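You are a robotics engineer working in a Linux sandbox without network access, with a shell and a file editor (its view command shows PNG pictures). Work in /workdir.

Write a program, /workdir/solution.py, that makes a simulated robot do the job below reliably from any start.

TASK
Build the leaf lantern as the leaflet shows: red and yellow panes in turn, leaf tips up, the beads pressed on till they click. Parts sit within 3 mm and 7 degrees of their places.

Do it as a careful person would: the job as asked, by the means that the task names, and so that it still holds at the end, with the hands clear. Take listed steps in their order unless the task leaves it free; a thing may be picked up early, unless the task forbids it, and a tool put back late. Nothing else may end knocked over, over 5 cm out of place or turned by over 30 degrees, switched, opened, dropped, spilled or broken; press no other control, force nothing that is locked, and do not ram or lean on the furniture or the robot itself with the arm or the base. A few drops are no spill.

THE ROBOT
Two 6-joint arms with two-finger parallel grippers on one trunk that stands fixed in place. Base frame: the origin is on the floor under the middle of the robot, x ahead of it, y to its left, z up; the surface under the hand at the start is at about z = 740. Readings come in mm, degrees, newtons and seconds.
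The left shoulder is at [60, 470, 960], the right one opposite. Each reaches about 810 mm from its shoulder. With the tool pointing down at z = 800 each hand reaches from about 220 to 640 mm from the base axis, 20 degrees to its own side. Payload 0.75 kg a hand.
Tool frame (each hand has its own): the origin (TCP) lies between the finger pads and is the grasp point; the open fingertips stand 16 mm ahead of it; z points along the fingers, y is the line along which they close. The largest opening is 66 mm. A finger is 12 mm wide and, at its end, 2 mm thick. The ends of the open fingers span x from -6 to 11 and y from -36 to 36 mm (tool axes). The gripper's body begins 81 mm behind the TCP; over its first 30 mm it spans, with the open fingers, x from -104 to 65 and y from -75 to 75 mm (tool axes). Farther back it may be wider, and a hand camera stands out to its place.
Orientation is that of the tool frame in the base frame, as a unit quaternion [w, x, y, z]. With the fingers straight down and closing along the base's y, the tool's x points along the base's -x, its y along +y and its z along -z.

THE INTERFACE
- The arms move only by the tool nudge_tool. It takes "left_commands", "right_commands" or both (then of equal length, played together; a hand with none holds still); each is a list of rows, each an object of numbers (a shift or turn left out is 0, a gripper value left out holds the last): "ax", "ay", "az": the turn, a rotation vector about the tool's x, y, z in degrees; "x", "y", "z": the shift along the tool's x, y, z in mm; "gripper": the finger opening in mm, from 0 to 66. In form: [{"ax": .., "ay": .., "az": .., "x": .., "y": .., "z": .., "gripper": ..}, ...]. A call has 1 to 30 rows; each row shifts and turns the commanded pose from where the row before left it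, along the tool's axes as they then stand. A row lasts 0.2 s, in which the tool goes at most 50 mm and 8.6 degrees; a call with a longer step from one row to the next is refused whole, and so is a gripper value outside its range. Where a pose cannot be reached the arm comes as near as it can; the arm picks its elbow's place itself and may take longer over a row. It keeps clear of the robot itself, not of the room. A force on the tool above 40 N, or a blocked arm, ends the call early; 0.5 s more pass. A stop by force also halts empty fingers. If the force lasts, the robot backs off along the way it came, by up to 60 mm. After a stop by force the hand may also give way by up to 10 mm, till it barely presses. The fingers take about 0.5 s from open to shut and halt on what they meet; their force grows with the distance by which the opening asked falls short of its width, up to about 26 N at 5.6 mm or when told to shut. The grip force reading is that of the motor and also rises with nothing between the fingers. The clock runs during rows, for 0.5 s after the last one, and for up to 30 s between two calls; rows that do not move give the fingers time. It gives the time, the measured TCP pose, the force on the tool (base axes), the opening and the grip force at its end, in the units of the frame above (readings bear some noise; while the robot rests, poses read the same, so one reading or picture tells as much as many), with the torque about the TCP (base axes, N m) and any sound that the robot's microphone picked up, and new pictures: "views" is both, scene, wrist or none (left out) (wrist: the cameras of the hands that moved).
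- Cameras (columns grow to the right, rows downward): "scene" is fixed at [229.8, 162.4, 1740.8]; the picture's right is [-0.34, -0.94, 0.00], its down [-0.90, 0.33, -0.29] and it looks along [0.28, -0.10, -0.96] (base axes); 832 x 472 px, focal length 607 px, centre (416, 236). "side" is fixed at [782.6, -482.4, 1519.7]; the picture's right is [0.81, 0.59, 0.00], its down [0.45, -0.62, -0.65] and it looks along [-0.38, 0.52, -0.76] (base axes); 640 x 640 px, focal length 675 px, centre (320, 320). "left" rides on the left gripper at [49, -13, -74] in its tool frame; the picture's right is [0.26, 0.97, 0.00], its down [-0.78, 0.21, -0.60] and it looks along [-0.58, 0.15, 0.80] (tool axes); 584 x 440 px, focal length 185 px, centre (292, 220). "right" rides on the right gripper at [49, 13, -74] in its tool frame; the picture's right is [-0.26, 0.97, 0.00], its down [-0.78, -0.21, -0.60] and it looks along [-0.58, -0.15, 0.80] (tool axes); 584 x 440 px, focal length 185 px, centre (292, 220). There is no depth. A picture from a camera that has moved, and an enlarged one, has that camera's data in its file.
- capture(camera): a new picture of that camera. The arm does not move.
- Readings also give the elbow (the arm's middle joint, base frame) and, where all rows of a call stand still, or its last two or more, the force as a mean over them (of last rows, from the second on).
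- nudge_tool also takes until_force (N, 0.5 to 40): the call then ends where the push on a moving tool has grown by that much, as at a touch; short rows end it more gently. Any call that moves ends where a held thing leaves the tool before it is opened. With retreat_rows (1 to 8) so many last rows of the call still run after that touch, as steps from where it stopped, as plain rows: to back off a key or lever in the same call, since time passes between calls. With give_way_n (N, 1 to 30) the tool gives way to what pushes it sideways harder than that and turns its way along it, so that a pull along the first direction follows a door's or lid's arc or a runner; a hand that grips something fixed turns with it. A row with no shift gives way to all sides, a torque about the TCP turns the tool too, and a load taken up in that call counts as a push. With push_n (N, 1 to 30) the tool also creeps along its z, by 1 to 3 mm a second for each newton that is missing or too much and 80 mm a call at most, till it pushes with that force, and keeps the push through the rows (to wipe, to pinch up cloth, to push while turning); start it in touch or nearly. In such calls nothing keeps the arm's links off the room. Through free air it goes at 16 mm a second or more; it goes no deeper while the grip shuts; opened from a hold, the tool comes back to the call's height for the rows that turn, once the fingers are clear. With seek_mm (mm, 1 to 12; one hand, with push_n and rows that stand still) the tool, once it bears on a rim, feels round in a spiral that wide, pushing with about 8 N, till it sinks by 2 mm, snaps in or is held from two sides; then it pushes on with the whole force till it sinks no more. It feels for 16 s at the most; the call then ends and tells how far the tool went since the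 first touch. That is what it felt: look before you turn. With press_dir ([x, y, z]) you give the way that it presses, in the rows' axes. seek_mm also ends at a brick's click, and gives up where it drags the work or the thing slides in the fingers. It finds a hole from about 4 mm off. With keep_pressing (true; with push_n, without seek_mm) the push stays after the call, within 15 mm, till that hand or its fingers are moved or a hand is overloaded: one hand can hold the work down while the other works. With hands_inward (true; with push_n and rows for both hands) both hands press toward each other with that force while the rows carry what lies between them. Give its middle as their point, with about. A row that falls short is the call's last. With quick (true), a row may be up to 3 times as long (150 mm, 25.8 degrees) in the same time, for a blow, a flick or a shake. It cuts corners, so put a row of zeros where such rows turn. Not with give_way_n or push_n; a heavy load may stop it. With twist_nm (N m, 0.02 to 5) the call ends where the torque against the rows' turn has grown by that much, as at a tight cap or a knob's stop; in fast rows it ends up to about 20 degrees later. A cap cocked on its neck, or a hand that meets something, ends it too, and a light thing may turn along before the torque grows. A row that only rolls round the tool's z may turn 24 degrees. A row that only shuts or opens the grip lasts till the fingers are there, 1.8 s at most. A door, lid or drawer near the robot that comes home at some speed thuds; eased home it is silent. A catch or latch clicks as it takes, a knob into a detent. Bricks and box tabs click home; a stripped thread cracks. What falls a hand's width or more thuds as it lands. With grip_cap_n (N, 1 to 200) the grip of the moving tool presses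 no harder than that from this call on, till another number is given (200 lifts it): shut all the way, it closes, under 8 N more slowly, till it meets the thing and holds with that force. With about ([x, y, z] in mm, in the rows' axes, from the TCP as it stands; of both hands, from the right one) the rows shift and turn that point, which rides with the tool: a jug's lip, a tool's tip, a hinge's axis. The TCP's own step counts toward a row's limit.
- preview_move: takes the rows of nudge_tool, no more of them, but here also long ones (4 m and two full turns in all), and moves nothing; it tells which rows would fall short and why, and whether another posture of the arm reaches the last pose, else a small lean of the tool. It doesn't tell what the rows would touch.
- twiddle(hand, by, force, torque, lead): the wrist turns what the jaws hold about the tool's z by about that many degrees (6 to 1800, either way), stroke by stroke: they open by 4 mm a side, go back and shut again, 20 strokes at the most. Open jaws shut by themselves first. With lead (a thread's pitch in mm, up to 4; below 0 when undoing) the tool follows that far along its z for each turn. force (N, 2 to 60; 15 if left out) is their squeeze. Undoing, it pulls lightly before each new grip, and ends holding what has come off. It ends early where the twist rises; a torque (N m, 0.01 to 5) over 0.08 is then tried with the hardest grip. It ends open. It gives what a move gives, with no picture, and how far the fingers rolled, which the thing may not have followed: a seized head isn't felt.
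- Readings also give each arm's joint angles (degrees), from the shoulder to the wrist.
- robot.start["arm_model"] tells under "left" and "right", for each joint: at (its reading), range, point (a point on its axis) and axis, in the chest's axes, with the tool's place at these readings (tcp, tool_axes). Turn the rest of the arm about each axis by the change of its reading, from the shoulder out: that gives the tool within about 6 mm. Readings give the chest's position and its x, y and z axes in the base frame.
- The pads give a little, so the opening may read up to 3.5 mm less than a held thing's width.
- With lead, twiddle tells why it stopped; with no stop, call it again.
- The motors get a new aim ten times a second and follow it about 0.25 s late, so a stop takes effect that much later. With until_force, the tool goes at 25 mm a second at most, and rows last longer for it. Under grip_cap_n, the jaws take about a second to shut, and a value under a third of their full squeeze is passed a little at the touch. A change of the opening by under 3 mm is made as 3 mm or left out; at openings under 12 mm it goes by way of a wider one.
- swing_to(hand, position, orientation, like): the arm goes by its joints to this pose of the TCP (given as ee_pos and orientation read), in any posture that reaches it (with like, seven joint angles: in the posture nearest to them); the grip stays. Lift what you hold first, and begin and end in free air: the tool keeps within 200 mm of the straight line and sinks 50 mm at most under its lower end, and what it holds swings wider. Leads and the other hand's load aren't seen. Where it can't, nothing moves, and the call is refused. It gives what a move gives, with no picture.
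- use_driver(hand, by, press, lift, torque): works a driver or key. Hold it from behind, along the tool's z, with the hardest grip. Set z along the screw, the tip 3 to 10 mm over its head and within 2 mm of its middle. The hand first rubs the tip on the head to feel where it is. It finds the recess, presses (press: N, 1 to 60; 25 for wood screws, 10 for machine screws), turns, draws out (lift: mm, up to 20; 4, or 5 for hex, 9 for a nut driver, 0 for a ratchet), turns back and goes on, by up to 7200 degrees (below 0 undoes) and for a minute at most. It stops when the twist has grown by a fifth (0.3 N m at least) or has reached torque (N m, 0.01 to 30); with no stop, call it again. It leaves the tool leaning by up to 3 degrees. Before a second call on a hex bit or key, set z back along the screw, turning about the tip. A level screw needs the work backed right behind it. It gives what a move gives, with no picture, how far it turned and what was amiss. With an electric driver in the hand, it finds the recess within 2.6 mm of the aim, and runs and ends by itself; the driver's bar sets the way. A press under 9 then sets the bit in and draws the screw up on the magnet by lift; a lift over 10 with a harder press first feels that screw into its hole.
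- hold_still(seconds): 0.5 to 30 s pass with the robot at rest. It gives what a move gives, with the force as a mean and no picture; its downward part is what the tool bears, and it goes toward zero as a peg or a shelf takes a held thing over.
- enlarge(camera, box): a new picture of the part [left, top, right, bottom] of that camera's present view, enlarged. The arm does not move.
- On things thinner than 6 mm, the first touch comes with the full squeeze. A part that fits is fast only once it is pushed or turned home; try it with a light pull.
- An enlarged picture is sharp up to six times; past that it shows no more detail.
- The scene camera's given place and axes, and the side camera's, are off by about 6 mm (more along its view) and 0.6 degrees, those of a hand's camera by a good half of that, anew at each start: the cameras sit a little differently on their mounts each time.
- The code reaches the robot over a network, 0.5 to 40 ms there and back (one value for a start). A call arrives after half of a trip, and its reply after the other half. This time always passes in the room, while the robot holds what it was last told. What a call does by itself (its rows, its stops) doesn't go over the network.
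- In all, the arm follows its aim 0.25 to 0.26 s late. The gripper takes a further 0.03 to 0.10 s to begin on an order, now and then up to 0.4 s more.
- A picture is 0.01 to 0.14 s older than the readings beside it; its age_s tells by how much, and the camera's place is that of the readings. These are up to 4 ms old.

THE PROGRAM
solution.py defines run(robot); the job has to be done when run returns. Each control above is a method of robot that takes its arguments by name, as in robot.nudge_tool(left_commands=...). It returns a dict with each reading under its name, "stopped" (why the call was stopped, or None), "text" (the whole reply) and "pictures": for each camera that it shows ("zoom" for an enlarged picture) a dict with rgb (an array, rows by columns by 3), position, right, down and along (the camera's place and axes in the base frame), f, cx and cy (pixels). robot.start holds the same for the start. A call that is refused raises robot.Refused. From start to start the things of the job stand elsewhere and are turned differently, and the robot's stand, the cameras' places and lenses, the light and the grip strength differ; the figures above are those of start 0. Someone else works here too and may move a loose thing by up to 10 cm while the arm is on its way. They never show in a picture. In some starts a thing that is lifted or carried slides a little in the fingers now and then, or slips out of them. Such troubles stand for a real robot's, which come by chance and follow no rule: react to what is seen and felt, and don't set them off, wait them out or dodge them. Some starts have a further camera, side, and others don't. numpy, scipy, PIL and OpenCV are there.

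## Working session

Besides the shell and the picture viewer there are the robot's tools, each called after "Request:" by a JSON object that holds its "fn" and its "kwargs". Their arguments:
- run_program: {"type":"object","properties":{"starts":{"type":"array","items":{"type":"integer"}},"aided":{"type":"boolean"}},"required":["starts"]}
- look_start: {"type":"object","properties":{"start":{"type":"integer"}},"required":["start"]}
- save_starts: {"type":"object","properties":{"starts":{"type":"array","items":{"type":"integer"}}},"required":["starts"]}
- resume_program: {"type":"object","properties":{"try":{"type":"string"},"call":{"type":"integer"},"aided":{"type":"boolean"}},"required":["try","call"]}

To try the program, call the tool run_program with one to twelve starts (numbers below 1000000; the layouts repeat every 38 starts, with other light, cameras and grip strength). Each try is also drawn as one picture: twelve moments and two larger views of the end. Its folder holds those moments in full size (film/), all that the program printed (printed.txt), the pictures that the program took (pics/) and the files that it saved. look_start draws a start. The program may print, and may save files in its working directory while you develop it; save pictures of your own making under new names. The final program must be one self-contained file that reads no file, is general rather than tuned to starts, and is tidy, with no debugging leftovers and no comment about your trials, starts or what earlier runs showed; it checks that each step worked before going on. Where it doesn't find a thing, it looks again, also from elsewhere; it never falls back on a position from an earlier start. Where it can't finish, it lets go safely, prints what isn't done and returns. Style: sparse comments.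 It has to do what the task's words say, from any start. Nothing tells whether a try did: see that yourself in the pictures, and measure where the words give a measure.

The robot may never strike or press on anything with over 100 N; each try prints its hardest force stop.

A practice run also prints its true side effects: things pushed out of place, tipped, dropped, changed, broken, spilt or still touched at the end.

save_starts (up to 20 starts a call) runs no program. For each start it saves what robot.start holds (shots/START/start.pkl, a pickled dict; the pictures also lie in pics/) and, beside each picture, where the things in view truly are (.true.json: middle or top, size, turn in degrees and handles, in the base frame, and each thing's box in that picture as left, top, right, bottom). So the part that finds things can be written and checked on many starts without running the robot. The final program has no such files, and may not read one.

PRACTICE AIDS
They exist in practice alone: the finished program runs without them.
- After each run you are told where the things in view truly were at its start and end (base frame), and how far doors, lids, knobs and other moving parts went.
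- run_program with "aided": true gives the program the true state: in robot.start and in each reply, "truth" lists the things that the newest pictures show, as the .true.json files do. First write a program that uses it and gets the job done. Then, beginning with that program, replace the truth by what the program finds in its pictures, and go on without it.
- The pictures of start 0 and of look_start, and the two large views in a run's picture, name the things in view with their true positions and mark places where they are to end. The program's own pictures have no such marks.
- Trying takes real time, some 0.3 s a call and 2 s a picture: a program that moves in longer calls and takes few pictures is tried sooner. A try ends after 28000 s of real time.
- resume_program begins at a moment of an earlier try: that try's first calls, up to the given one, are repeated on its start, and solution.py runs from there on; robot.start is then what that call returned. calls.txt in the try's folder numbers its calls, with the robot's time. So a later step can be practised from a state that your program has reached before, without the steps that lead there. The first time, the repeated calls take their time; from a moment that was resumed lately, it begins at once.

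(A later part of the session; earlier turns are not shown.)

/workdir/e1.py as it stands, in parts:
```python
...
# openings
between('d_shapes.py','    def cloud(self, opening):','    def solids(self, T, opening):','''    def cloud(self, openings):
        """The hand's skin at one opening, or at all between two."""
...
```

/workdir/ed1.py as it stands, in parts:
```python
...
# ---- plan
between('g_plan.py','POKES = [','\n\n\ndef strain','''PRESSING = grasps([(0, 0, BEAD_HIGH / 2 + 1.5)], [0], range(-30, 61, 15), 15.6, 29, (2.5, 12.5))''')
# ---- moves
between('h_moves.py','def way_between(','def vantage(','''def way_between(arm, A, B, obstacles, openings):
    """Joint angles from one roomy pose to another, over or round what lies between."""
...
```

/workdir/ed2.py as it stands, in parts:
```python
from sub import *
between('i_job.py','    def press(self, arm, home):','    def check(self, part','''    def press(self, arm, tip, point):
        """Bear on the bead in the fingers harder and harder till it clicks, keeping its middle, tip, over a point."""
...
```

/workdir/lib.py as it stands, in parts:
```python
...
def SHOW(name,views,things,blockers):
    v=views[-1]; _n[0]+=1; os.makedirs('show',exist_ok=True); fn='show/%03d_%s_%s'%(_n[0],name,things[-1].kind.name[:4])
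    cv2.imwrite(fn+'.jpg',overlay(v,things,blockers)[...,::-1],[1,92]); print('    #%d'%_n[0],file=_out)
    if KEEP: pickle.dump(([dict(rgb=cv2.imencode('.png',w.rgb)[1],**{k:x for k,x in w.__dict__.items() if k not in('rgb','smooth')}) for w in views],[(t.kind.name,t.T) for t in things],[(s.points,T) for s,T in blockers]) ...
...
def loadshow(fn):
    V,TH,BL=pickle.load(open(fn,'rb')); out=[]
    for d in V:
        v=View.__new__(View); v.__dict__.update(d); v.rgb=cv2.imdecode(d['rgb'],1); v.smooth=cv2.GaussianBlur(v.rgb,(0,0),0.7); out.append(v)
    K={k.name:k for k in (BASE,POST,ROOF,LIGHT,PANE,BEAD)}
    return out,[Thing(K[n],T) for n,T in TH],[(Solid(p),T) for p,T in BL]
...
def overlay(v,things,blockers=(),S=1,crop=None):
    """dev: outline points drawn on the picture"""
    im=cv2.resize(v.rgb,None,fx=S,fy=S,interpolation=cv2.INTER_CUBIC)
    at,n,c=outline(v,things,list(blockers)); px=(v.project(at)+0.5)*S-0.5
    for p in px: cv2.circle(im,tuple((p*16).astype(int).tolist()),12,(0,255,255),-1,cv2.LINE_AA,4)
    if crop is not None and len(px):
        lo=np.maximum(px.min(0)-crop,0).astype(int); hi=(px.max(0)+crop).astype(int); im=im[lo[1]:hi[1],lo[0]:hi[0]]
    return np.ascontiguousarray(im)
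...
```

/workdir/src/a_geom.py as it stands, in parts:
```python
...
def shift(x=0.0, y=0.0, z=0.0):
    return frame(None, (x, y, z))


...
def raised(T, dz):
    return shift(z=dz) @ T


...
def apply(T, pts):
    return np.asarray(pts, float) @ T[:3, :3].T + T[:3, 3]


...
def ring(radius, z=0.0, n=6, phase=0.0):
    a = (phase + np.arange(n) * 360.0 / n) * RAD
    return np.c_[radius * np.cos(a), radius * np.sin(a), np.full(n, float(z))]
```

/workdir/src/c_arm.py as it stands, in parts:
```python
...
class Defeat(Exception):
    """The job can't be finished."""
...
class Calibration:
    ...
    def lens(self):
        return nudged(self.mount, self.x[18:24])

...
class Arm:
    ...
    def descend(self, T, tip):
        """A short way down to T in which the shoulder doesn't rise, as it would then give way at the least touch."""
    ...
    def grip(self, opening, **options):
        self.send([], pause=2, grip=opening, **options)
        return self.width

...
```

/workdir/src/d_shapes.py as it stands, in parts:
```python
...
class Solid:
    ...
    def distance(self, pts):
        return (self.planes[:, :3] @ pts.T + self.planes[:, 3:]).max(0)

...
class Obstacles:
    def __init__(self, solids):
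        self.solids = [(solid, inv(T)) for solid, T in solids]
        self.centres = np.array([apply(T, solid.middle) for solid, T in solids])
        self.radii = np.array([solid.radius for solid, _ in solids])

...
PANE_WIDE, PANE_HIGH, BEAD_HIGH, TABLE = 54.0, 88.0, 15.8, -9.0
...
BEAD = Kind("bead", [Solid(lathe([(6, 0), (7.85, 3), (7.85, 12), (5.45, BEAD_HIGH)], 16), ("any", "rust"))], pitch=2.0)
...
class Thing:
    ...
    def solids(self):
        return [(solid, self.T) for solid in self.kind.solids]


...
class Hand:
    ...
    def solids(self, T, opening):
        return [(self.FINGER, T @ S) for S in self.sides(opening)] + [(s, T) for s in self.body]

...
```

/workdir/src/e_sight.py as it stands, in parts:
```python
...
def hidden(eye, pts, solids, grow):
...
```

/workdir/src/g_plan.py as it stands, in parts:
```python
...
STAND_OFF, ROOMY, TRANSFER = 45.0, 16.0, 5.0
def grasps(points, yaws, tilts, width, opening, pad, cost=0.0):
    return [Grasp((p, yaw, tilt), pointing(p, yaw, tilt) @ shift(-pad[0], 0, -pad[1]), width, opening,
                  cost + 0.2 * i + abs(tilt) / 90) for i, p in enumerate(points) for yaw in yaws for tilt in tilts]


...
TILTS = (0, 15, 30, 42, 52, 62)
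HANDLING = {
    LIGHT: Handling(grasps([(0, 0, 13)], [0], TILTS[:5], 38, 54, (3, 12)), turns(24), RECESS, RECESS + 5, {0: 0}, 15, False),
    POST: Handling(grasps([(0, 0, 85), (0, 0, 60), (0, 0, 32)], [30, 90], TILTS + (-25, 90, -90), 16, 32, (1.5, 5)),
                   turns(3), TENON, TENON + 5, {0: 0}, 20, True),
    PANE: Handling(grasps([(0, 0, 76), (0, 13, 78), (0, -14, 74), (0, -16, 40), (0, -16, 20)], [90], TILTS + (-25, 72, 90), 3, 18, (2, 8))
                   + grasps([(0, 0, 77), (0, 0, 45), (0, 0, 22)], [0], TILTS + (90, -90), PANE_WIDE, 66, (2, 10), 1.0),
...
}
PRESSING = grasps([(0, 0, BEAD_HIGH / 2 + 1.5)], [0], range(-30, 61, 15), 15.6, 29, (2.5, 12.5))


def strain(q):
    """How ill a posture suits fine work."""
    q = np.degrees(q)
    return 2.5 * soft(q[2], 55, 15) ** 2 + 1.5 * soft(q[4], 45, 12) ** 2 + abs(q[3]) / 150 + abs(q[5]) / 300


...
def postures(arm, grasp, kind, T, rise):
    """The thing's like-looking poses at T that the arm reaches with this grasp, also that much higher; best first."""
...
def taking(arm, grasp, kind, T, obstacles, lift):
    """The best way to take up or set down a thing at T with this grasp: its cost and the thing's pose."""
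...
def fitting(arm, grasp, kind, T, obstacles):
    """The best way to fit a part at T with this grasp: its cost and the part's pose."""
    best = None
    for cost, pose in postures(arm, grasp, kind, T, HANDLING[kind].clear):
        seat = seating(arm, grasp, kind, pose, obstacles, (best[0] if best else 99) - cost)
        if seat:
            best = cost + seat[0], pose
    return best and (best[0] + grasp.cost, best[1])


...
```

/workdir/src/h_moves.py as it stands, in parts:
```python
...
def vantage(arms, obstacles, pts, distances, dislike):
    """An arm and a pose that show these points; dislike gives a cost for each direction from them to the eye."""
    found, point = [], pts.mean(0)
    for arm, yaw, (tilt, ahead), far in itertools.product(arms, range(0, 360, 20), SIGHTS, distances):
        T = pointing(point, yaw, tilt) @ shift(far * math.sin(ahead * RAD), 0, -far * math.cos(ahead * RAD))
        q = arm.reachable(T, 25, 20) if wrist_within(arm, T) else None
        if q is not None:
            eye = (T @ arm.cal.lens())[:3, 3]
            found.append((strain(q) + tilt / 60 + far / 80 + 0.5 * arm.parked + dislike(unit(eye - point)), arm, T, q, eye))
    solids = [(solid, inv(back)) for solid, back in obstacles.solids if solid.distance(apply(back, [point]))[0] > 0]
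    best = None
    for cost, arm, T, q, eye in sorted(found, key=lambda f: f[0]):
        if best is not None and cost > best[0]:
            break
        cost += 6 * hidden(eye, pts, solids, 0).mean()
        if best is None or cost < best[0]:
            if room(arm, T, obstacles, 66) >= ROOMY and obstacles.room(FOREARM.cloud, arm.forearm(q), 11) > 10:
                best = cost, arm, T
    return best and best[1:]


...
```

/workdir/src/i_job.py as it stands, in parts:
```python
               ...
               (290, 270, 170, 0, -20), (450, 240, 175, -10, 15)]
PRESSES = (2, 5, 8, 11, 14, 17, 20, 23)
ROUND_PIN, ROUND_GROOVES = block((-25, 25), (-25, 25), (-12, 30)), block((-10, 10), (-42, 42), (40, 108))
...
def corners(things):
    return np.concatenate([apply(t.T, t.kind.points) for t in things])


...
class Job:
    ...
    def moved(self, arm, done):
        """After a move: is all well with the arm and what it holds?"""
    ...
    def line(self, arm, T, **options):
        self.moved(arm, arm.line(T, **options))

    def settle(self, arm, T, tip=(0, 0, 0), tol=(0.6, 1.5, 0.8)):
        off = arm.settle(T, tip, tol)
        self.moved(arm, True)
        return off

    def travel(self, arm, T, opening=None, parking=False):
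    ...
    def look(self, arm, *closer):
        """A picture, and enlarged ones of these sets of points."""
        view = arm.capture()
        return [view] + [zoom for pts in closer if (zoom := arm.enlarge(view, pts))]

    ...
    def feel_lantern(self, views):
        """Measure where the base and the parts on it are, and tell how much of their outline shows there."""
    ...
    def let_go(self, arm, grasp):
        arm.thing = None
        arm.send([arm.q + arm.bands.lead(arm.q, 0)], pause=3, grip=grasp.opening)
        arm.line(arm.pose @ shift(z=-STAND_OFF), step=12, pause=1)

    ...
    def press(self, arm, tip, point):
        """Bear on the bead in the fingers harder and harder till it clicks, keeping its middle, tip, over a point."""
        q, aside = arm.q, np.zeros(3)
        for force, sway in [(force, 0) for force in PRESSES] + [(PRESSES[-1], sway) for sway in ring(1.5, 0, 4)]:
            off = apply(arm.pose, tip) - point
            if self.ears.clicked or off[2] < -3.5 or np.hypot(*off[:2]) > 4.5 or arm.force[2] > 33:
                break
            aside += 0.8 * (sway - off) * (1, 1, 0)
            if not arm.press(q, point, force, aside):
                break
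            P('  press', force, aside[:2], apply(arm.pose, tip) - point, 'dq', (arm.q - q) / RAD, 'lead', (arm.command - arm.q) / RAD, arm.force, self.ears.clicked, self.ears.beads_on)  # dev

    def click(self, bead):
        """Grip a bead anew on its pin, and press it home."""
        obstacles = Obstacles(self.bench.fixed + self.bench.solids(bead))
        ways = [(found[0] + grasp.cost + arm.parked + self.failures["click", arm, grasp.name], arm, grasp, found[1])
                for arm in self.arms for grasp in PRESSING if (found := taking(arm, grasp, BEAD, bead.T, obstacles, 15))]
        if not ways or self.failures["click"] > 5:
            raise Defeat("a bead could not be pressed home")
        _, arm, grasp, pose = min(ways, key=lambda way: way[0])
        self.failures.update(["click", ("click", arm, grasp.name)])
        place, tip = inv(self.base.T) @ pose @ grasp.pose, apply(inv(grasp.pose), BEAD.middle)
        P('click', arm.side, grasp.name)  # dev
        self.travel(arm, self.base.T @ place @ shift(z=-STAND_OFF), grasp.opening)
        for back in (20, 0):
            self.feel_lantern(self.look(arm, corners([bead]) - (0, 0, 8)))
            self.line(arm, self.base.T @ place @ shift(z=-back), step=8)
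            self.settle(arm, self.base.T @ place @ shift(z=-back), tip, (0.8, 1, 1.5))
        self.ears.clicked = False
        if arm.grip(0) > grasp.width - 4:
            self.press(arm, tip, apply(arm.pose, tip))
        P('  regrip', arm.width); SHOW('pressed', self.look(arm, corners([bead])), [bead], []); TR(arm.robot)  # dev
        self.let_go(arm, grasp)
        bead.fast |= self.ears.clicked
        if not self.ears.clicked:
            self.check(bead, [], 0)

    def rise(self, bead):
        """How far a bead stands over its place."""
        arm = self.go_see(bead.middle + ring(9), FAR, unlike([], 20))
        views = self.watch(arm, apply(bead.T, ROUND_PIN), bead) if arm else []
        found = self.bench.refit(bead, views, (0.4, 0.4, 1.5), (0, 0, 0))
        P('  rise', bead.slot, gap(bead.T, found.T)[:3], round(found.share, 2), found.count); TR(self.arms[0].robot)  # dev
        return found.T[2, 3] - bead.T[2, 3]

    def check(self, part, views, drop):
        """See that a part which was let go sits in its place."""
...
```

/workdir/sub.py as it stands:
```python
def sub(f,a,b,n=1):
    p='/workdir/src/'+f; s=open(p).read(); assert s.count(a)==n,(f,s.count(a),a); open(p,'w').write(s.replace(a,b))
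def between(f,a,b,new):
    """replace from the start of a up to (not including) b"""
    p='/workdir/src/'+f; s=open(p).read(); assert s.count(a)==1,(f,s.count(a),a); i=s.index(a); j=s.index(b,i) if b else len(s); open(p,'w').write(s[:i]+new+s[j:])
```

Request:
{"fn": "resume_program", "kwargs": {"try": "028_start76", "call": 661, "aided": true}}

```text
start 76: the program ran to its end; ended at 1437 s after 606 calls; force stops 0; side effects: none; picture: runs/030_start76/film.png
truly, at the start (base frame, mm): lantern base middle [532.0, 90.0, 763.0], turned -90.0 degrees; electric tea light middle [388.0, 157.0, 768.0], turned -38.0 degrees; grooved post middle [542.0, 370.0, 809.0], turned -90.0 degrees; grooved post middle [542.0, 315.0, 809.0], turned -90.0 degrees; grooved post middle [542.0, 260.0, 809.0], turned -90.0 degrees; grooved post middle [622.0, 370.0, 809.0], turned -90.0 degrees; grooved post middle [622.0, 315.0, 809.0], turned -90.0 degrees; grooved post middle [622.0, 260.0, 809.0], turned -90.0 degrees; red leaf pane middle [513.0, -55.0, 793.0], turned -90.0 degrees; yellow leaf pane middle [618.0, -55.0, 793.0], turned -90.0 degrees; red leaf pane middle [513.0, -140.0, 793.0], turned -90.0 degrees; yellow leaf pane middle [618.0, -140.0, 793.0], turned -90.0 degrees; red leaf pane middle [513.0, -225.0, 793.0], turned -90.0 degrees; yellow leaf pane middle [618.0, -225.0, 793.0], turned -90.0 degrees; lantern roof middle [394.0, 308.0, 764.0], turned 81.0 degrees; wooden bead middle [578.0, -216.0, 757.0], turned 69.0 degrees
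truly, at the end (base frame, mm): lantern base middle [530.0, 91.0, 763.0], turned -90.0 degrees; electric tea light middle [530.0, 91.0, 791.0], turned 22.0 degrees; grooved post middle [584.0, 60.0, 824.0], turned -30.0 degrees; grooved post middle [531.0, 153.0, 824.0], turned -150.0 degrees; grooved post middle [477.0, 122.0, 824.0], turned -90.0 degrees; grooved post middle [530.0, 29.0, 824.0], turned -90.0 degrees; grooved post middle [476.0, 60.0, 824.0], turned -150.0 degrees; grooved post middle [584.0, 122.0, 824.0], turned -90.0 degrees; red leaf pane middle [557.0, 137.0, 822.0], turned -31.0 degrees; yellow leaf pane middle [503.0, 45.0, 822.0], turned -30.0 degrees; red leaf pane middle [477.0, 91.0, 822.0], turned -90.0 degrees; yellow leaf pane middle [584.0, 91.0, 822.0], turned 90.0 degrees; red leaf pane middle [557.0, 45.0, 822.0], turned -150.0 degrees; yellow leaf pane middle [504.0, 138.0, 822.0], turned -151.0 degrees; lantern roof middle [530.0, 91.0, 884.0], turned 150.0 degrees; wooden bead middle [531.0, 153.0, 882.0], turned 130.0 degrees
The lantern is built.
```

Request:
{"fn": "resume_program", "kwargs": {"try": "028_start56", "call": 785, "aided": true}}

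```text
start 56: the program ran to its end; ended at 1464 s after 537 calls; force stops 0; side effects: none; picture: runs/031_start56/film.png
truly, at the start (base frame, mm): lantern base middle [482.0, 40.0, 763.0], turned -90.0 degrees; electric tea light middle [326.0, 3.0, 768.0], turned -76.0 degrees; grooved post middle [492.0, 320.0, 809.0], turned -90.0 degrees; grooved post middle [492.0, 265.0, 809.0], turned -90.0 degrees; grooved post middle [492.0, 210.0, 809.0], turned -90.0 degrees; grooved post middle [572.0, 320.0, 809.0], turned -90.0 degrees; grooved post middle [572.0, 265.0, 809.0], turned -90.0 degrees; grooved post middle [572.0, 210.0, 809.0], turned -90.0 degrees; red leaf pane middle [463.0, -105.0, 793.0], turned -90.0 degrees; yellow leaf pane middle [568.0, -105.0, 793.0], turned -90.0 degrees; red leaf pane middle [463.0, -190.0, 793.0], turned -90.0 degrees; yellow leaf pane middle [568.0, -190.0, 793.0], turned -90.0 degrees; red leaf pane middle [463.0, -275.0, 793.0], turned -90.0 degrees; yellow leaf pane middle [568.0, -275.0, 793.0], turned -90.0 degrees; lantern roof middle [367.0, 291.0, 764.0], turned 83.0 degrees; wooden bead middle [513.0, -158.0, 757.0], turned -166.0 degrees
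truly, at the end (base frame, mm): lantern base middle [482.0, 42.0, 763.0], turned -89.0 degrees; electric tea light middle [482.0, 41.0, 791.0], turned -60.0 degrees; grooved post middle [536.0, 12.0, 824.0], turned -29.0 degrees; grooved post middle [481.0, 104.0, 824.0], turned -149.0 degrees; grooved post middle [535.0, 74.0, 824.0], turned -90.0 degrees; grooved post middle [483.0, -20.0, 824.0], turned -89.0 degrees; grooved post middle [428.0, 10.0, 824.0], turned -149.0 degrees; grooved post middle [428.0, 73.0, 824.0], turned -89.0 degrees; red leaf pane middle [508.0, 89.0, 822.0], turned -29.0 degrees; yellow leaf pane middle [455.0, 88.0, 822.0], turned -149.0 degrees; red leaf pane middle [509.0, -4.0, 822.0], turned -149.0 degrees; yellow leaf pane middle [456.0, -5.0, 822.0], turned -29.0 degrees; red leaf pane middle [428.0, 41.0, 822.0], turned 91.0 degrees; yellow leaf pane middle [535.0, 43.0, 822.0], turned -89.0 degrees; lantern roof middle [482.0, 42.0, 883.0], turned 151.0 degrees; wooden bead middle [483.0, -20.0, 882.0], turned -149.0 degrees
The lantern is built.
```

```bash
cd /workdir; for r in 030_start76 031_start56; do echo == $r; grep -E '^(bead|click)|TROUBLE|!!|Stopped|hover|probe|press|rise|regrip|check ' runs/$r/log.txt | sed 's/from.*\[(.take/ [take/' | grep -v "take.*fit" | sed -E 's/dq \[[^]]*\] lead \[[^]]*\]//; s/ +/ /g' | awk '/^ press/{last=$0; n++; next} {if(n){print last " (n=" n ")"; n=0} print}' | cut -c1-130; done
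```

```text
== 030_start76
bead 5 from [ 342.93 -177.69 18.59] 4.8 [('fit', 'l', ((0, 0, 7.9), 0, 45), 1)]
 hover [ 0.04 -0.11 10.99 0.32 -0.16 0.1 ] 0.84
 probe [ 0.43 -1.21 1.47 -0.49 0.12 0.27] [ 3.6 -3. 5.3]
 press 17 [ 1.79 -0.21] [-0.34 0.25 0.92] [ 6.86 -3.97 18.18] False 0 (n=6)
 !! None heard: snap
 press 20 [ 2.06 -0.41] [-0.65 0.35 0.64] [ 3.39 -2.57 19.71] True 1 (n=1)
bead 0 from [374.5 10.82 17.87] 2.0 [('fit', 'l', ((0, 0, 7.9), 0, 15), 1)]
 hover [-0.06 0.71 12.19 -0.19 0.33 -0.08] 1.58
 probe [ 1.18 -1.14 0.91 -0.36 -0.21 0.29] [ 7.6 -5. 6.5]
 press 17 [ 3.78 -0.23] [-1.32 0.7 -1.74] [ 1.24 -0.46 16.61] False 1 (n=6)
 !! None heard: snap
 press 20 [ 4.84 -0.79] [-0.71 0.43 -2.34] [ 6.51 -4.1 22.11] True 2 (n=1)
bead 4 from [ 638.61 -239.61 11.86] 2.5 [('fit', 'r', ((0, 0, 7.9), 0, 30), 1)]
 hover [ 0.49 0.18 10.63 0.16 -0.31 0.06] 1.15
 probe [-0.24 0.33 1.53 -0.08 0.18 0.1 ] [-4.8 -5.7 3.1]
 press 17 [4.11 3.18] [-0.98 -1.08 -0.34] [ 1.97 2.37 18.47] False 2 (n=6)
 !! None heard: snap
 press 20 [4.9 4.04] [-0.9 -1.23 -0.64] [ 1.5 1.86 23.7 ] True 3 (n=1)
 TROUBLE the bead is not where it was
bead 3 from [ 525.87 -148.96 19.93] 2.2 [('fit', 'r', ((0, 0, 7.9), 0, 30), 1)]
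 hover [ 0.31 0.2 11.7 0.26 -0.2 0.28] 0.83
 probe [-0.25 0.24 1.38 0.28 -0.31 0.17] [2.3 3.8 5.9]
 press 14 [5.12 3.81] [-1.56 -1.78 0.89] [ 2.9 3.73 14.75] False 3 (n=5)
 !! None heard: snap
 press 17 [6.36 5.23] [-1.59 -2.57 -0.7 ] [-1.82 -1.87 16.68] True 4 (n=1)
bead 1 from [373.32 9.28 19.1 ] 1.1 [('fit', 'l', ((0, 0, 7.9), 0, 0), 1)]
 hover [-0.21 -0.5 12.98 -0.45 0.04 0.07] 1.2
 probe [ 0.87 -0.23 2.99 -0.18 0.08 0.08] [ 2.9 -1.2 1.9]
 press 20 [0.79 0.35] [-1.63 1.09 -3.65] [-2.15 1.12 14.6 ] False 4 (n=7)
 check [0. 0. 0. 0. 0. 0.] 0.0 0.0 0
 check [ 0.86 0.13 1.17 -0.33 -0.83 0.28] 0.58 0.63 88
click left ((0, 0, 9.4), 0, 0)
 press 17 [ 2.48 -1.07] [-1.32 1.06 -4.76] [-4.78 3.04 11.9 ] False 4 (n=6)
 regrip 14.3
 check [0. 0. 0. 0. 0. 0.] 0.0 0.0 0
 check [ 0.57 -0.25 1.24 -0.43 -0.75 0.31] 0.58 0.64 88
click left ((0, 0, 9.4), 0, 15)
 press 17 [ 4.86 -2.43] [-1.39 0.82 -5.21] [ 2.96 -1.82 14.07] False 4 (n=6)
 regrip 14.3
 check [0. 0. 0. 0. 0. 0.] 0.0 0.0 0
 check [ 0.59 0.1 1.21 -0.53 -0.73 0.32] 0.6 0.65 88
click left ((0, 0, 9.4), 0, 30)
 press 14 [ 2.91 -1.83] [-1.78 2. -1.93] [ 2.64 -1.81 14.9 ] False 4 (n=5)
 !! None heard: snap
 press 17 [ 4.33 -3.43] [-2.44 2.01 -3.21] [ 1.71 -1.57 16.49] True 5 (n=1)
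 regrip 14.3
bead 2 from [373.41 13.5 14.27] 0.9 [('fit', 'l', ((0, 0, 7.9), 0, 0), 1)]
 hover [-0.01 -0.11 11.34 0.01 0.36 0.15] 0.55
 probe [0.13 0.35 1.1 0.16 0.1 0.05] [ 1.5 -1.2 4.2]
 press 23 [ 2.4 -1.43] [-0.39 0.37 -3.01] [ 1.73 -2.31 23.75] False 5 (n=12)
 check [ 0.92 0.03 1. -1.39 -0.68 -0.39] 0.44 0.48 106
click left ((0, 0, 9.4), 0, 0)
 press 17 [ 1.15 -0.7 ] [-1.91 1.53 -6.24] [ 0.05 0. 13.52] False 5 (n=6)
 regrip 13.8
 check [0. 0. 0. 0. 0. 0.] 0.0 0.0 0
 check [ 0.91 -0.25 1.27 -0.48 -0.69 0.02] 0.62 0.67 86
click left ((0, 0, 9.4), 0, 15)
 press 17 [ 4.4 -1.91] [-2. 1.64 -3.56] [ 1.99 -2.1 14.11] False 5 (n=6)
 regrip 14.5
 check [0. 0. 0. 0. 0. 0.] 0.0 0.0 0
 check [-0.1 -0.48 1.13 -0.64 -0.52 0.09] 0.6 0.66 86
click left ((0, 0, 9.4), 0, 0)
 press 17 [ 0.58 -0.45] [-0.93 0.58 -6.07] [ 1.56 -1.45 15.36] False 5 (n=6)
 regrip 14.3
 check [0. 0. 0. 0. 0. 0.] 0.0 0.0 0
 check [ 0.28 -0.59 1.12 -0.52 -0.75 0.36] 0.6 0.66 86
click left ((0, 0, 9.4), 0, 30)
 press 14 [ 3.09 -1.49] [-2.31 2.09 -2.23] [ 1.88 -1.19 14.06] False 5 (n=5)
 !! None heard: snap
 press 17 [ 4.93 -3.17] [-2.28 1.64 -3.71] [ 1.89 -1.02 16.55] True 6 (n=1)
 regrip 14.3
== 031_start56
resumed ['028_start56', '785', 'Job.press=lambda s,*a,_p=Job.press,_c=itertools.count(): _p(s,*a) if next(_c)%2 else None'] 0.0106
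bead 5 from [ 600.36 -282.22 18.95] 2.2 [('fit', 'r', ((0, 0, 7.9), 0, 30), 1)]
 hover [-0.71 0.63 12.19 -0.04 -0.03 -0.13] 2.12
 probe [-0.18 0.2 1.7 0.21 -0.16 0.08] [ 0.3 -0.5 3.4]
 check [-0.63 -0.67 3.86 2.04 0.2 -0.06] 0.62 0.21 88
click left ((0, 0, 9.4), 0, 30)
 press 11 [ 1.33 -2.31] [-1.02 1.42 -1.09] [ 0.98 -0.59 12.61] False 0 (n=4)
 !! None heard: snap
 press 14 [ 2.15 -3.45] [-1.66 1.61 -1.85] [-3.01 2.91 13.88] True 1 (n=1)
 regrip 14.1
bead 0 from [ 298.82 -295.25 18.6 ] 5.3 [('fit', 'r', ((0, 0, 7.9), 0, 45), 1)]
 hover [ 0.45 -0. 11.68 -0.46 0.75 0.08] 1.26
 probe [ 0.22 -0.68 4.45 -0.18 0.11 0.03] [-0.6 -1.7 5.4]
 hover [-0.2 -0.44 11.8 0.36 -0.3 -0.34] 1.07
 probe [ 0.79 1.37 3.13 0.53 -0.33 0.21] [-2.1 -2. 2.4]
 TROUBLE the bead does not go in
bead 0 from [ 345.53 -290.56 14.36] 5.0 [('fit', 'r', ((0, 0, 7.9), 0, 45), 1)]
 hover [ 0.26 0.05 13.45 0.11 0.34 0.08] 1.21
 probe [ 1.98 0.09 1.29 0.26 -0.57 0.11] [-2.6 -3.3 6.4]
 check [ 0.4 -1.08 3.98 2.13 -0.9 -0.43] 0.62 0.27 88
click left ((0, 0, 9.4), 0, 15)
 press 8 [0.13 0.1 ] [-0.32 0.1 -0.01] [-0.25 0.77 12.3 ] False 1 (n=3)
 !! None heard: snap
 press 11 [0.39 0.02] [-0.91 0.58 -0.84] [ 2.58 -2.39 14.34] True 2 (n=1)
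 regrip 14.3
bead 4 from [ 500.81 -148.66 14.6 ] 1.4 [('fit', 'r', ((0, 0, 7.9), 0, 15), 1)]
 hover [ 0.43 -0.02 13.03 -0.16 -0.34 0.06] 0.95
 probe [-0.11 -0.2 1.26 -0.09 -0.28 0.13] [2.2 2.4 5.8]
 check [-0.33 0.34 1.02 0.46 -0.83 0.03] 0.63 0.66 100
click right ((0, 0, 9.4), 0, 15)
 press 5 [0.64 1.22] [-0.89 -1.7 -4.25] [-2.91 -3.3 0.8 ] False 2 (n=2)
 regrip 14.1
 check [0. 0. 0. 0. 0. 0.] 0.0 0.0 0
 check [-0.3 0.18 1.04 0.41 -0.76 0.14] 0.65 0.71 86
click right ((0, 0, 9.4), 0, 30)
 regrip 14.1
 check [0. 0. 0. 0. 0. 0.] 0.0 0.0 0
 check [ 0.24 0.25 1.18 0.56 -0.69 0.04] 0.67 0.73 86
click right ((0, 0, 9.4), 0, 15)
 press 11 [1.42 2.37] [ 0.3 -0.32 -0.81] [ 2.83 2.26 14.76] False 2 (n=4)
 !! None heard: snap
 press 14 [1.18 2.63] [-0.73 -0.97 -1.6 ] [ 1.43 0.9 16.28] True 3 (n=1)
 regrip 14.1
bead 3 from [ 399.29 -222.24 14.18] 1.1 [('fit', 'r', ((0, 0, 7.9), 0, 15), 1)]
 hover [-0.43 -0.01 10.67 -0.3 0.08 0.17] 1.11
 probe [ 1.38 0.89 0.93 0.45 -0.43 0. ] [ 4.4 5.3 10.6]
 check [ 0.74 0.65 0.57 0.42 -0.91 -0.43] 0.66 0.68 100
click right ((0, 0, 9.4), 0, 15)
 press 11 [0.93 1.26] [-1.36 -1.74 -0.43] [-0.68 -1.01 12.62] False 3 (n=4)
 !! None heard: snap
 press 14 [2.02 2.66] [-0.99 -0.91 -1.41] [ 3.36 4.62 16.64] True 4 (n=1)
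 regrip 14.1
bead 1 from [ 240.06 -160.45 13.55] 3.5 [('fit', 'r', ((0, 0, 7.9), 0, 60), 1)]
 hover [-0.23 -0.2 11.93 0.19 -0.24 -0.03] 0.67
 probe [ 0.33 0.26 2.43 0.39 -0.03 0.18] [-3.4 -5.6 0.5]
 check [ 0.58 -0.98 0.99 -0.72 -0.4 0.29] 0.62 0.62 88
click left ((0, 0, 9.4), 0, 0)
 press 11 [-0.18 -0.26] [-0.15 0.25 -1.32] [ 1.09 -1.45 13.14] False 4 (n=4)
 !! None heard: snap
 press 14 [-0.07 -0.46] [-0.17 0.04 -2.3 ] [ 3.73 -3.75 16.67] True 5 (n=1)
 regrip 14.1
bead 2 from [ 317.51 -199.91 22.66] 3.3 [('fit', 'r', ((0, 0, 7.9), 0, 60), 1)]
 hover [ 0.2 0.28 12.16 0.26 0.18 0.06] 0.78
 probe [ 0.27 0.56 1.24 -0.03 0.16 0.15] [-0.4 -0.4 3. ]
 check [-0.12 -0.81 1.06 -0.74 0.63 0.1 ] 0.68 0.69 88
click left ((0, 0, 9.4), 0, 0)
 press 11 [-1.11 -0.1 ] [ 0.08 -0.31 -0.18] [-0.95 1.28 12.52] False 5 (n=4)
 !! None heard: snap
 press 14 [-1.18 0.14] [-0.51 0.01 -1.02] [ 0.88 -1.8 14.36] True 6 (n=1)
 regrip 14.1
```

```bash
cd /workdir && awk '/^bead 0 from \[ 298.82/{f=1} /^click/{if(f)exit} f' runs/031_start56/log.txt | grep -v '^   T' | cut -c1-170
```

```text
bead 0 from [ 298.82 -295.25   18.6 ] 5.3 [('fit', 'r', ((0, 0, 7.9), 0, 45), 1)]
  lantern [-0.76  0.25 -0.02  0.   -0.    0.34] 0.53 163 None
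    #21
  watch [ 0.13  0.01 -0.24 -0.   -0.    0.31] 0.59 84
  hold bead [ 0.7   0.01 -1.25 -0.16 -0.1   0.33] 0.69 0.65 91 3
    #22
  lantern [-0.78 -0.21 -0.19 -0.   -0.    0.14] 0.48 172 None
    #23
  watch [ 0.75  0.79 -0.01 -0.    0.    0.13] 0.74 45
  hold bead [-0.2   0.38 -0.78  0.03 12.27 -0.56] 0.59 0.59 69 3
    #24
  hover [ 0.45 -0.   11.68 -0.46  0.75  0.08] 1.26
  probe [ 0.22 -0.68  4.45 -0.18  0.11  0.03] [-0.6 -1.7  5.4]
  lantern [ 0.38  0.49  0.05 -0.    0.    0.16] 0.56 75 None
    #25
  watch [ 0.7   1.06 -0.07 -0.    0.    0.04] 0.76 36
  hold bead [0. 0. 0. 0. 0. 0.] 0.0 0.0 0 3
    #26
  seen [-0.3  -1.02  4.48 -0.13  0.12 -0.01]
  lantern [ 0.54 -0.08  0.17 -0.   -0.   -0.25] 0.55 124 None
    #27
  watch [-0.08  0.57  0.11 -0.   -0.    0.02] 0.62 53
  hold bead [ 1.39  0.04  0.94  0.01  0.08 -0.04] 0.56 0.4 67 3
    #28
  hover [-0.2  -0.44 11.8   0.36 -0.3  -0.34] 1.07
  probe [ 0.79  1.37  3.13  0.53 -0.33  0.21] [-2.1 -2.   2.4]
  lantern [ 0.79  0.7   0.07 -0.    0.    0.45] 0.47 72 None
    #29
  watch [ 0.47  1.21  0.11 -0.    0.    0.02] 0.73 38
  hold bead [0. 0. 0. 0. 0. 0.] 0.0 0.0 0 3
    #30
  seen [ 0.23  0.1   3.1   0.54 -0.29 -0.15]
  draw [ 0.44 -0.56 -5.81 -0.24  0.25 -0.46] 0
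  draw [-0.6  -0.41 -0.39 -0.1   0.27  0.  ] 0
  TROUBLE the bead does not go in
checkpoint 940 trouble cpu 84 {'nud': (87, 2.19), 'cap': (36, 0.68), 'enl': (32, 0.55)}
bead 0 from [522.94  84.77 138.58] 21.2 [('rest', 'r', ((0, 0, 7.9), 0, 45), 2), ('take', 'r', ((0, 0, 7.9), 0, 45), 1), ('fit', 'r', ((0, 0, 7.9), 0, 45), 1)]
  hold bead [-0.68 -0.4  -1.54  0.06 -0.44 -0.12] 0.77 0.73 43 2
    #31
bead 0 from [ 346.24 -288.89   -0.  ] 7.3 [('take', 'r', ((0, 0, 7.9), 0, 45), 0), ('fit', 'r', ((0, 0, 7.9), 0, 45), 0)]
  examine [ 346.4  -289.01    7.9 ] 0 0.66 0.49
    #32
bead 0 from [ 346.4  -289.01    0.  ] 7.3 [('take', 'r', ((0, 0, 7.9), 0, 45), 0), ('fit', 'r', ((0, 0, 7.9), 0, 45), 0)]
  locate bead [-0.22  0.42 -0.07 -0.32  0.25  0.33] 0.66 176 True
    #33
  locate bead [-0.18 -0.19 -0.09 -0.19  0.16 -0.33] 0.66 176 True
    #34
  grip right 14.3 0.72 [-0.25  0.56 -0.01 -0.08  0.1  -0.02]
  draw [ 0.34 -0.07 -7.47  0.   -0.02 -0.02] 0
  draw [-0.09 -0.03 -0.05 -0.12  0.12 -0.08] 0
  hold bead [ 0.01 -0.51  0.73  0.01 -0.41  0.08] 0.71 0.62 80 2
    #35
bead 0 from [ 345.53 -290.56   14.36] 5.0 [('fit', 'r', ((0, 0, 7.9), 0, 45), 1)]
  lantern [-0.46 -0.97 -0.01  0.01 -0.   -0.35] 0.52 175 None
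    #36
  watch [ 0.15  0.29 -0.05  0.   -0.01  0.02] 0.65 118
  hold bead [ 0.5  -0.02 -0.87 -0.01 -0.29  0.03] 0.75 0.72 94 3
    #37
  lantern [-0.55  0.04 -0.04 -0.   -0.01  0.02] 0.56 173 None
    #38
  watch [ 0.71  0.42  0.01  0.   -0.01 -0.01] 0.67 124
  hold bead [ 0.13  0.01 -0.28 -0.06  0.23  0.13] 0.77 0.6 94 3
    #39
  hover [ 0.26  0.05 13.45  0.11  0.34  0.08] 1.21
  probe [ 1.98  0.09  1.29  0.26 -0.57  0.11] [-2.6 -3.3  6.4]
  lantern [ 0.55  0.44 -0.   -0.    0.   -0.07] 0.62 148 None
    #40
  watch [ 0.34  0.8   0.05  0.    0.   -0.16] 0.61 99
  hold bead [ 0.24 -0.21 -0.09  0.05  0.36 -0.08] 0.75 0.7 63 3
    #41
  seen [ 0.82 -0.58  1.02 -0.03 -0.18  0.21]
  home [ 0.79 -1.14  1.52 -0.28  0.02 -0.13] [0.2 0.2 0.5] 0
  watch [ 0.66  0.56  0.04 -0.   -0.01  0.05] 0.61 125
  check [ 0.4  -1.08  3.98  2.13 -0.9  -0.43] 0.62 0.27 88
    #42
```

```bash
cd /workdir && cat > t37.py <<'EOF'
from lib import *
import glob
ims=[]
for n in sys.argv[2:]:
    f=glob.glob('runs/%s/show/%03d_*.pkl'%(sys.argv[1],int(n)))[0]
    V,TH,BL=loadshow(f)
    for v in V[1:] if len(V)>1 else V:
        im=overlay(v,TH,BL); s=330/im.shape[0]; im=cv2.resize(im,None,fx=s,fy=s); im=im[:,:440]
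        ims.append(np.pad(im,((0,0),(0,440-im.shape[1]),(0,0))))
while len(ims)%4: ims.append(ims[0]*0)
Image.fromarray(np.vstack([np.hstack(ims[i:i+4]) for i in range(0,len(ims),4)])).save('pics/m.png')
EOF
python3 t37.py 031_start56 22 24 26 28 30 39; grep '^   T' runs/031_start56/log.txt | cut -c1-80 | sed -n '8,18p'
```

```text
   T  base 482,42/-89/0 | pa@1 r53 z29 t0 | pa@121 r54 z29 t0 | pa@181 r54 z29 t
   T  base 482,42/-89/0 | pa@1 r53 z29 t0 | pa@121 r54 z29 t0 | pa@181 r54 z29 t
   T  base 482,42/-89/0 | pa@1 r53 z29 t0 | pa@120 r53 z29 t0 | pa@181 r54 z29 t
   T  base 482,42/-89/0 | pa@1 r54 z29 t1 | pa@120 r54 z29 t0 | pa@180 r53 z29 t
   T  base 482,42/-89/0 | pa@1 r53 z29 t0 | pa@120 r54 z29 t0 | pa@180 r54 z29 t
   T  base 482,42/-89/0 | pa@1 r53 z29 t0 | pa@120 r54 z29 t0 | pa@180 r54 z29 t
   T  base 482,42/-89/0 | pa@1 r53 z29 t0 | pa@120 r54 z29 t0 | pa@180 r54 z29 t
   T  base 482,42/-89/0 | pa@1 r54 z29 t1 | pa@120 r54 z29 t0 | pa@180 r54 z29 t
   T  base 482,42/-89/0 | pa@1 r53 z29 t0 | pa@120 r54 z29 t0 | pa@180 r54 z29 t
   T  base 482,42/-89/0 | pa@1 r53 z29 t0 | pa@120 r54 z29 t0 | pa@180 r54 z29 t
   T  base 482,42/-89/0 | be@273 r63 z143 t2 | pa@1 r53 z29 t0 | pa@121 r54 z29 
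```

View /workdir/pics/m.png

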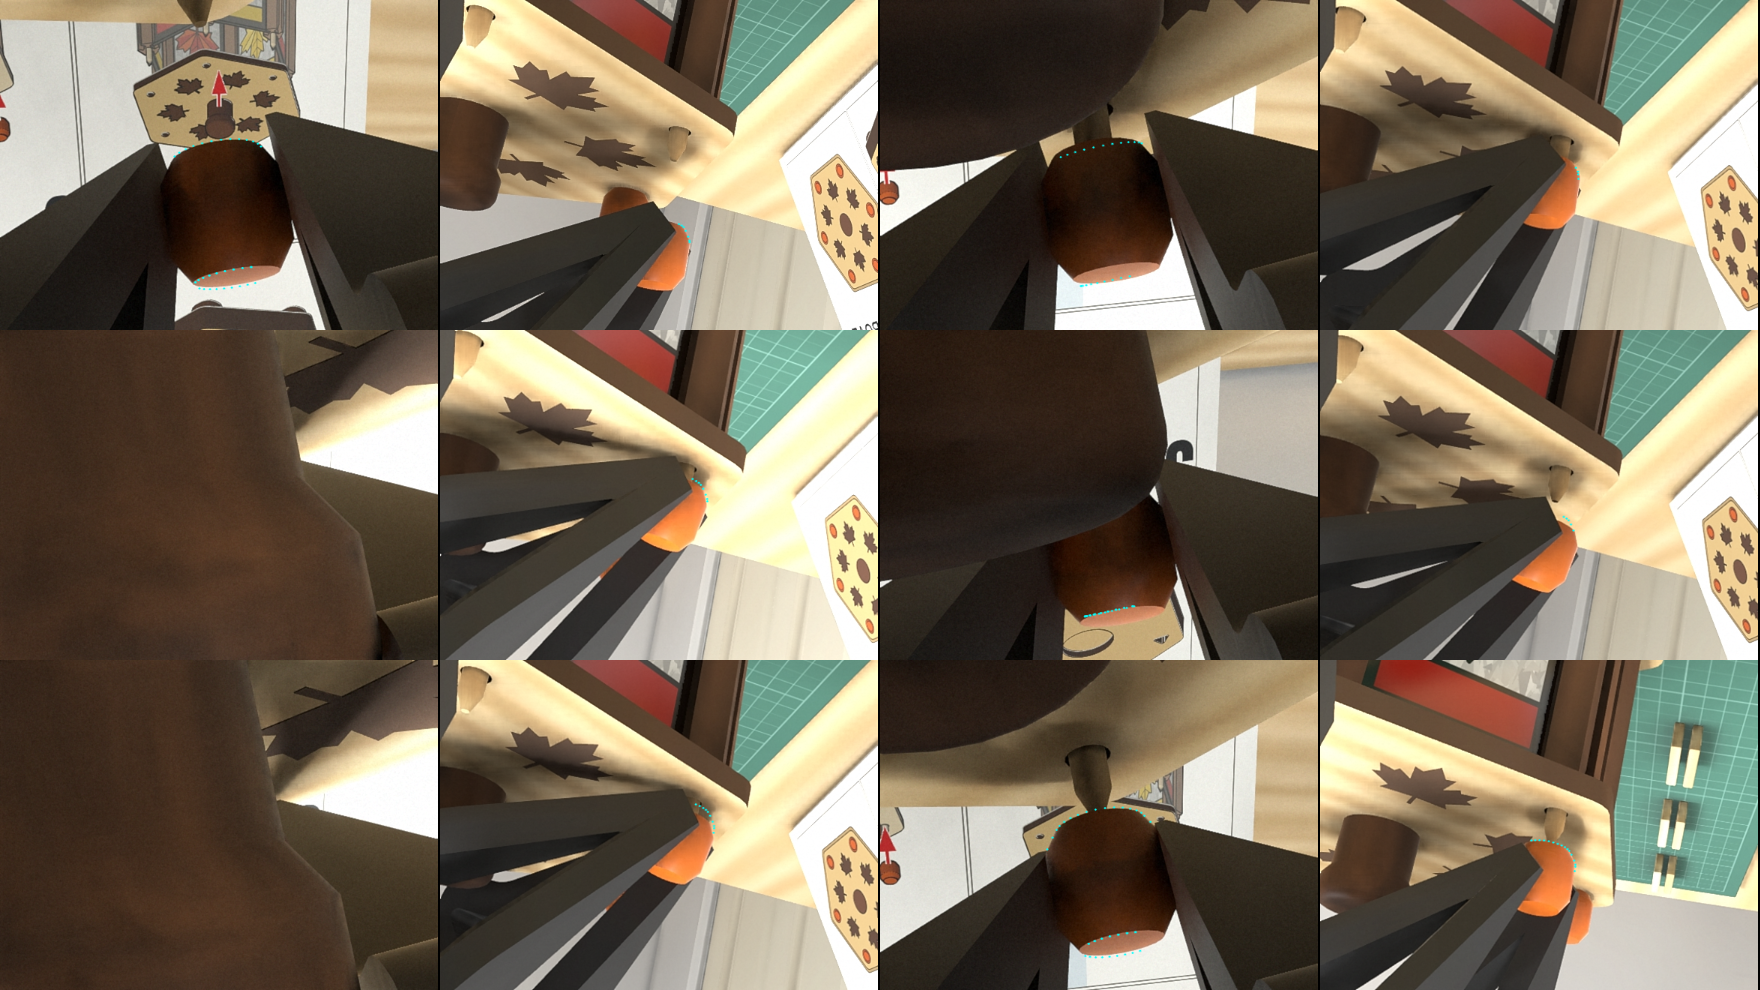

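```bash
cd /workdir && cat > ed3.py <<'EOF'
from sub import *
between('g_plan.py','PRESSING = ','\n\n\ndef strain','''# A bead is pressed with the tips of the shut fingers, or else gripped.
PRESSING = [poke for tilt in TILTS[:4] for poke in grasps([(0, 0, BEAD_HIGH)], [0], [tilt], 0, 0, (6 if tilt else 2, 16))]
PRESSING += grasps([(0, 0, BEAD_HIGH / 2 + 1.5)], [0], TILTS[:5], 15.6, 29, (2.5, 12.5), 1.0)''')
sub('g_plan.py','''    for cost, pose in postures(arm, grasp, kind, T, HANDLING[kind].clear):
''','''    for cost, pose in postures(arm, grasp, kind, T, HANDLING[kind].clear):
        if kind is BEAD and (best is None or cost < best[0]):
            cost += 3 * hidden((pose @ grasp.pose @ arm.cal.lens())[:3, 3], apply(pose, ring(12, 6)), obstacles.placed, 2).mean()
''')
sub('d_shapes.py','''        self.solids = [(solid, inv(T)) for solid, T in solids]
''','''        self.placed, self.solids = solids, [(solid, inv(T)) for solid, T in solids]
''')
sub('h_moves.py','''    solids = [(solid, inv(back)) for solid, back in obstacles.solids if solid.distance(apply(back, [point]))[0] > 0]
''','''    solids = [(solid, T) for solid, T in obstacles.placed if solid.distance(apply(inv(T), [point]))[0] > 0]
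''')
between('i_job.py','    def click(self, bead):','    def rise(self','''    def click(self, bead):
        """Press home a bead that sits on its pin."""
        obstacles = Obstacles(self.bench.fixed + self.bench.solids(bead))
        ways = [(found[0] + grasp.cost + arm.parked / 2 + 2 * self.failures["click", arm, grasp.name], arm, grasp, found[1])
                for arm in self.arms for grasp in PRESSING if (found := taking(arm, grasp, BEAD, bead.T, obstacles, 15))]
        if not ways or self.failures["click"] > 6:
            raise Defeat("a bead could not be pressed home")
        _, arm, grasp, pose = min(ways, key=lambda way: way[0])
        self.failures.update(["click", ("click", arm, grasp.name)])
        place, tip = inv(self.base.T) @ pose @ grasp.pose, apply(inv(grasp.pose), (0, 0, BEAD_HIGH))
        over = raised(place, 0 if grasp.opening else 5)
        P('click', arm.side, grasp.name)  # dev
        self.travel(arm, self.base.T @ over @ shift(z=-STAND_OFF), grasp.opening)
        for back in (20, 0):
            self.feel_lantern(self.look(arm, corners([bead]) - (0, 0, 8)))
            self.line(arm, self.base.T @ over @ shift(z=-back), step=8)
            self.settle(arm, self.base.T @ over @ shift(z=-back), tip, (0.7 + back / 30, 1.2, 1.5))
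        self.ears.clicked = False
        P('  over', apply(arm.pose, tip) - apply(self.base.T @ place, tip))  # dev
        if grasp.opening:
            arm.grip(0)
        else:
            self.moved(arm, arm.descend(self.base.T @ place, tip))
        self.press(arm, tip, apply(self.base.T @ place, tip))
        P('  regrip', arm.width); SHOW('pressed', self.look(arm, corners([bead])), [bead], []); TR(arm.robot)  # dev
        if not grasp.opening:
            self.line(arm, self.base.T @ raised(place, 8), step=6, free=False)
        self.let_go(arm, grasp)
        bead.fast |= self.ears.clicked
        if not self.ears.clicked:
            self.check(bead, [], 0)

''')
sub('i_job.py','''"""Bear on the bead in the fingers harder and harder till it clicks, keeping its middle, tip, over a point."""''','''"""Bear on a bead harder and harder till it clicks or slips, keeping the tool's point tip over a point."""''')
sub('i_job.py','PRESSES = (2, 5, 8, 11, 14, 17, 20, 23)','PRESSES = (2, 5, 8, 11, 14, 17, 20, 23, 26)')
EOF
python3 ed3.py; grep -n "press" runs/030_start76/log.txt | sed -n '30,44p' | cut -c1-210
```

```text
261:  press 8 [1.06 0.4 ] [-0.35 -0.23  0.88] dq [-0.01 -0.16  0.39  0.03 -0.15  0.05] lead [-0.04  0.4  -0.66 -0.12  0.26 -0.02] [-2.55  1.45  4.63] False 4
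262:  press 11 [1.34 0.58] [ 0.69 -0.47  0.8 ] dq [-0.07 -0.01  0.12  0.09 -0.2   0.02] lead [-0.    0.62 -0.17 -0.19  0.26  0.01] [-1.89  1.43 10.02] False 4
263:  press 14 [0.78 0.95] [ 0.68 -0.18  0.48] dq [-0.1   0.02  0.11  0.1  -0.15  0.  ] lead [ 0.02  0.94  0.08 -0.2   0.36  0.03] [ 2.45 -1.61 13.52] False 4
264:  press 17 [0.24 1.09] [-0.69  0.93 -2.17] dq [-0.12  0.12  0.43  0.12 -0.05 -0.01] lead [ 0.06  1.2   0.   -0.22  0.38  0.04] [ 4.13 -2.87 14.36] False 4
265:  press 20 [0.79 0.35] [-1.63  1.09 -3.65] dq [-0.06  0.23  0.53  0.06  0.04  0.03] lead [ 0.03  1.48  0.11 -0.16  0.05  0.01] [-2.15  1.12 14.6 ] False 4
279:  press 2 [0. 0.] [ 0.42 -0.59 -0.51] dq [ 0.03  0.05  0.01 -0.01 -0.2   0.02] lead [-0.01 -0.44 -0.84 -0.07  0.51 -0.01] [ 2.8  -2.29  3.27] False 4
280:  press 5 [-0.33  0.47] [ 0.1  -0.51 -0.71] dq [ 0.01  0.08 -0.02  0.06 -0.11  0.01] lead [-0.01 -0.11 -0.58 -0.14  0.54  0.  ] [ 3.3  -2.08  6.83] False 4
281:  press 8 [-0.41  0.88] [-0.5   0.19 -0.77] dq [ 0.01 -0.08  0.3   0.   -0.14  0.01] lead [-0.03  0.42 -0.67 -0.09  0.64  0.  ] [ 6.5  -4.67 12.91] False 4
282:  press 11 [-0.01  0.72] [-1.02  0.71 -1.89] dq [ 0.01 -0.16  0.68 -0.03 -0.31  0.01] lead [-0.04  0.88 -0.82 -0.06  0.71 -0.  ] [ 6.04 -4.31 14.24] False 4
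283:  press 14 [0.8  0.16] [-2.1   1.54 -3.07] dq [-0.   -0.07  0.72 -0.02 -0.04  0.  ] lead [-0.03  1.16 -0.67 -0.07  0.19  0.01] [-4.67  2.96  9.93] False 4
284:  press 17 [ 2.48 -1.07] [-1.32  1.06 -4.76] dq [-0.01  0.27  0.4  -0.02 -0.07 -0.  ] lead [-0.02  1.22 -0.18 -0.07 -0.3   0.01] [-4.78  3.04 11.9 ] False 4
299:  press 2 [0. 0.] [-0.37  0.2  -0.11] dq [ 0.02 -0.    0.01 -0.04  0.11  0.01] lead [-0.03 -0.53 -0.2  -0.03 -0.01 -0.05] [-1.96  1.68  1.75] False 4
300:  press 5 [ 0.29 -0.16] [-0.51  0.36 -0.21] dq [ 0.04  0.02 -0.03 -0.12  0.2   0.04] lead [-0.05 -0.17  0.09  0.06  0.05 -0.07] [ 0.45 -0.42  5.25] False 4
301:  press 8 [ 0.7  -0.45] [-0.4   0.03 -0.4 ] dq [ 0.03 -0.01  0.09 -0.04 -0.02  0.02] lead [-0.05  0.25  0.22 -0.01  0.39 -0.05] [ 4.77 -3.27 12.49] False 4
302:  press 11 [ 1.02 -0.47] [-1.92  0.81 -2.52] dq [ 0.05 -0.1   0.62 -0.02 -0.25 -0.02] lead [-0.08  0.71 -0.06 -0.02  0.8  -0.01] [ 3.8  -2.88 12.88] False 4
```

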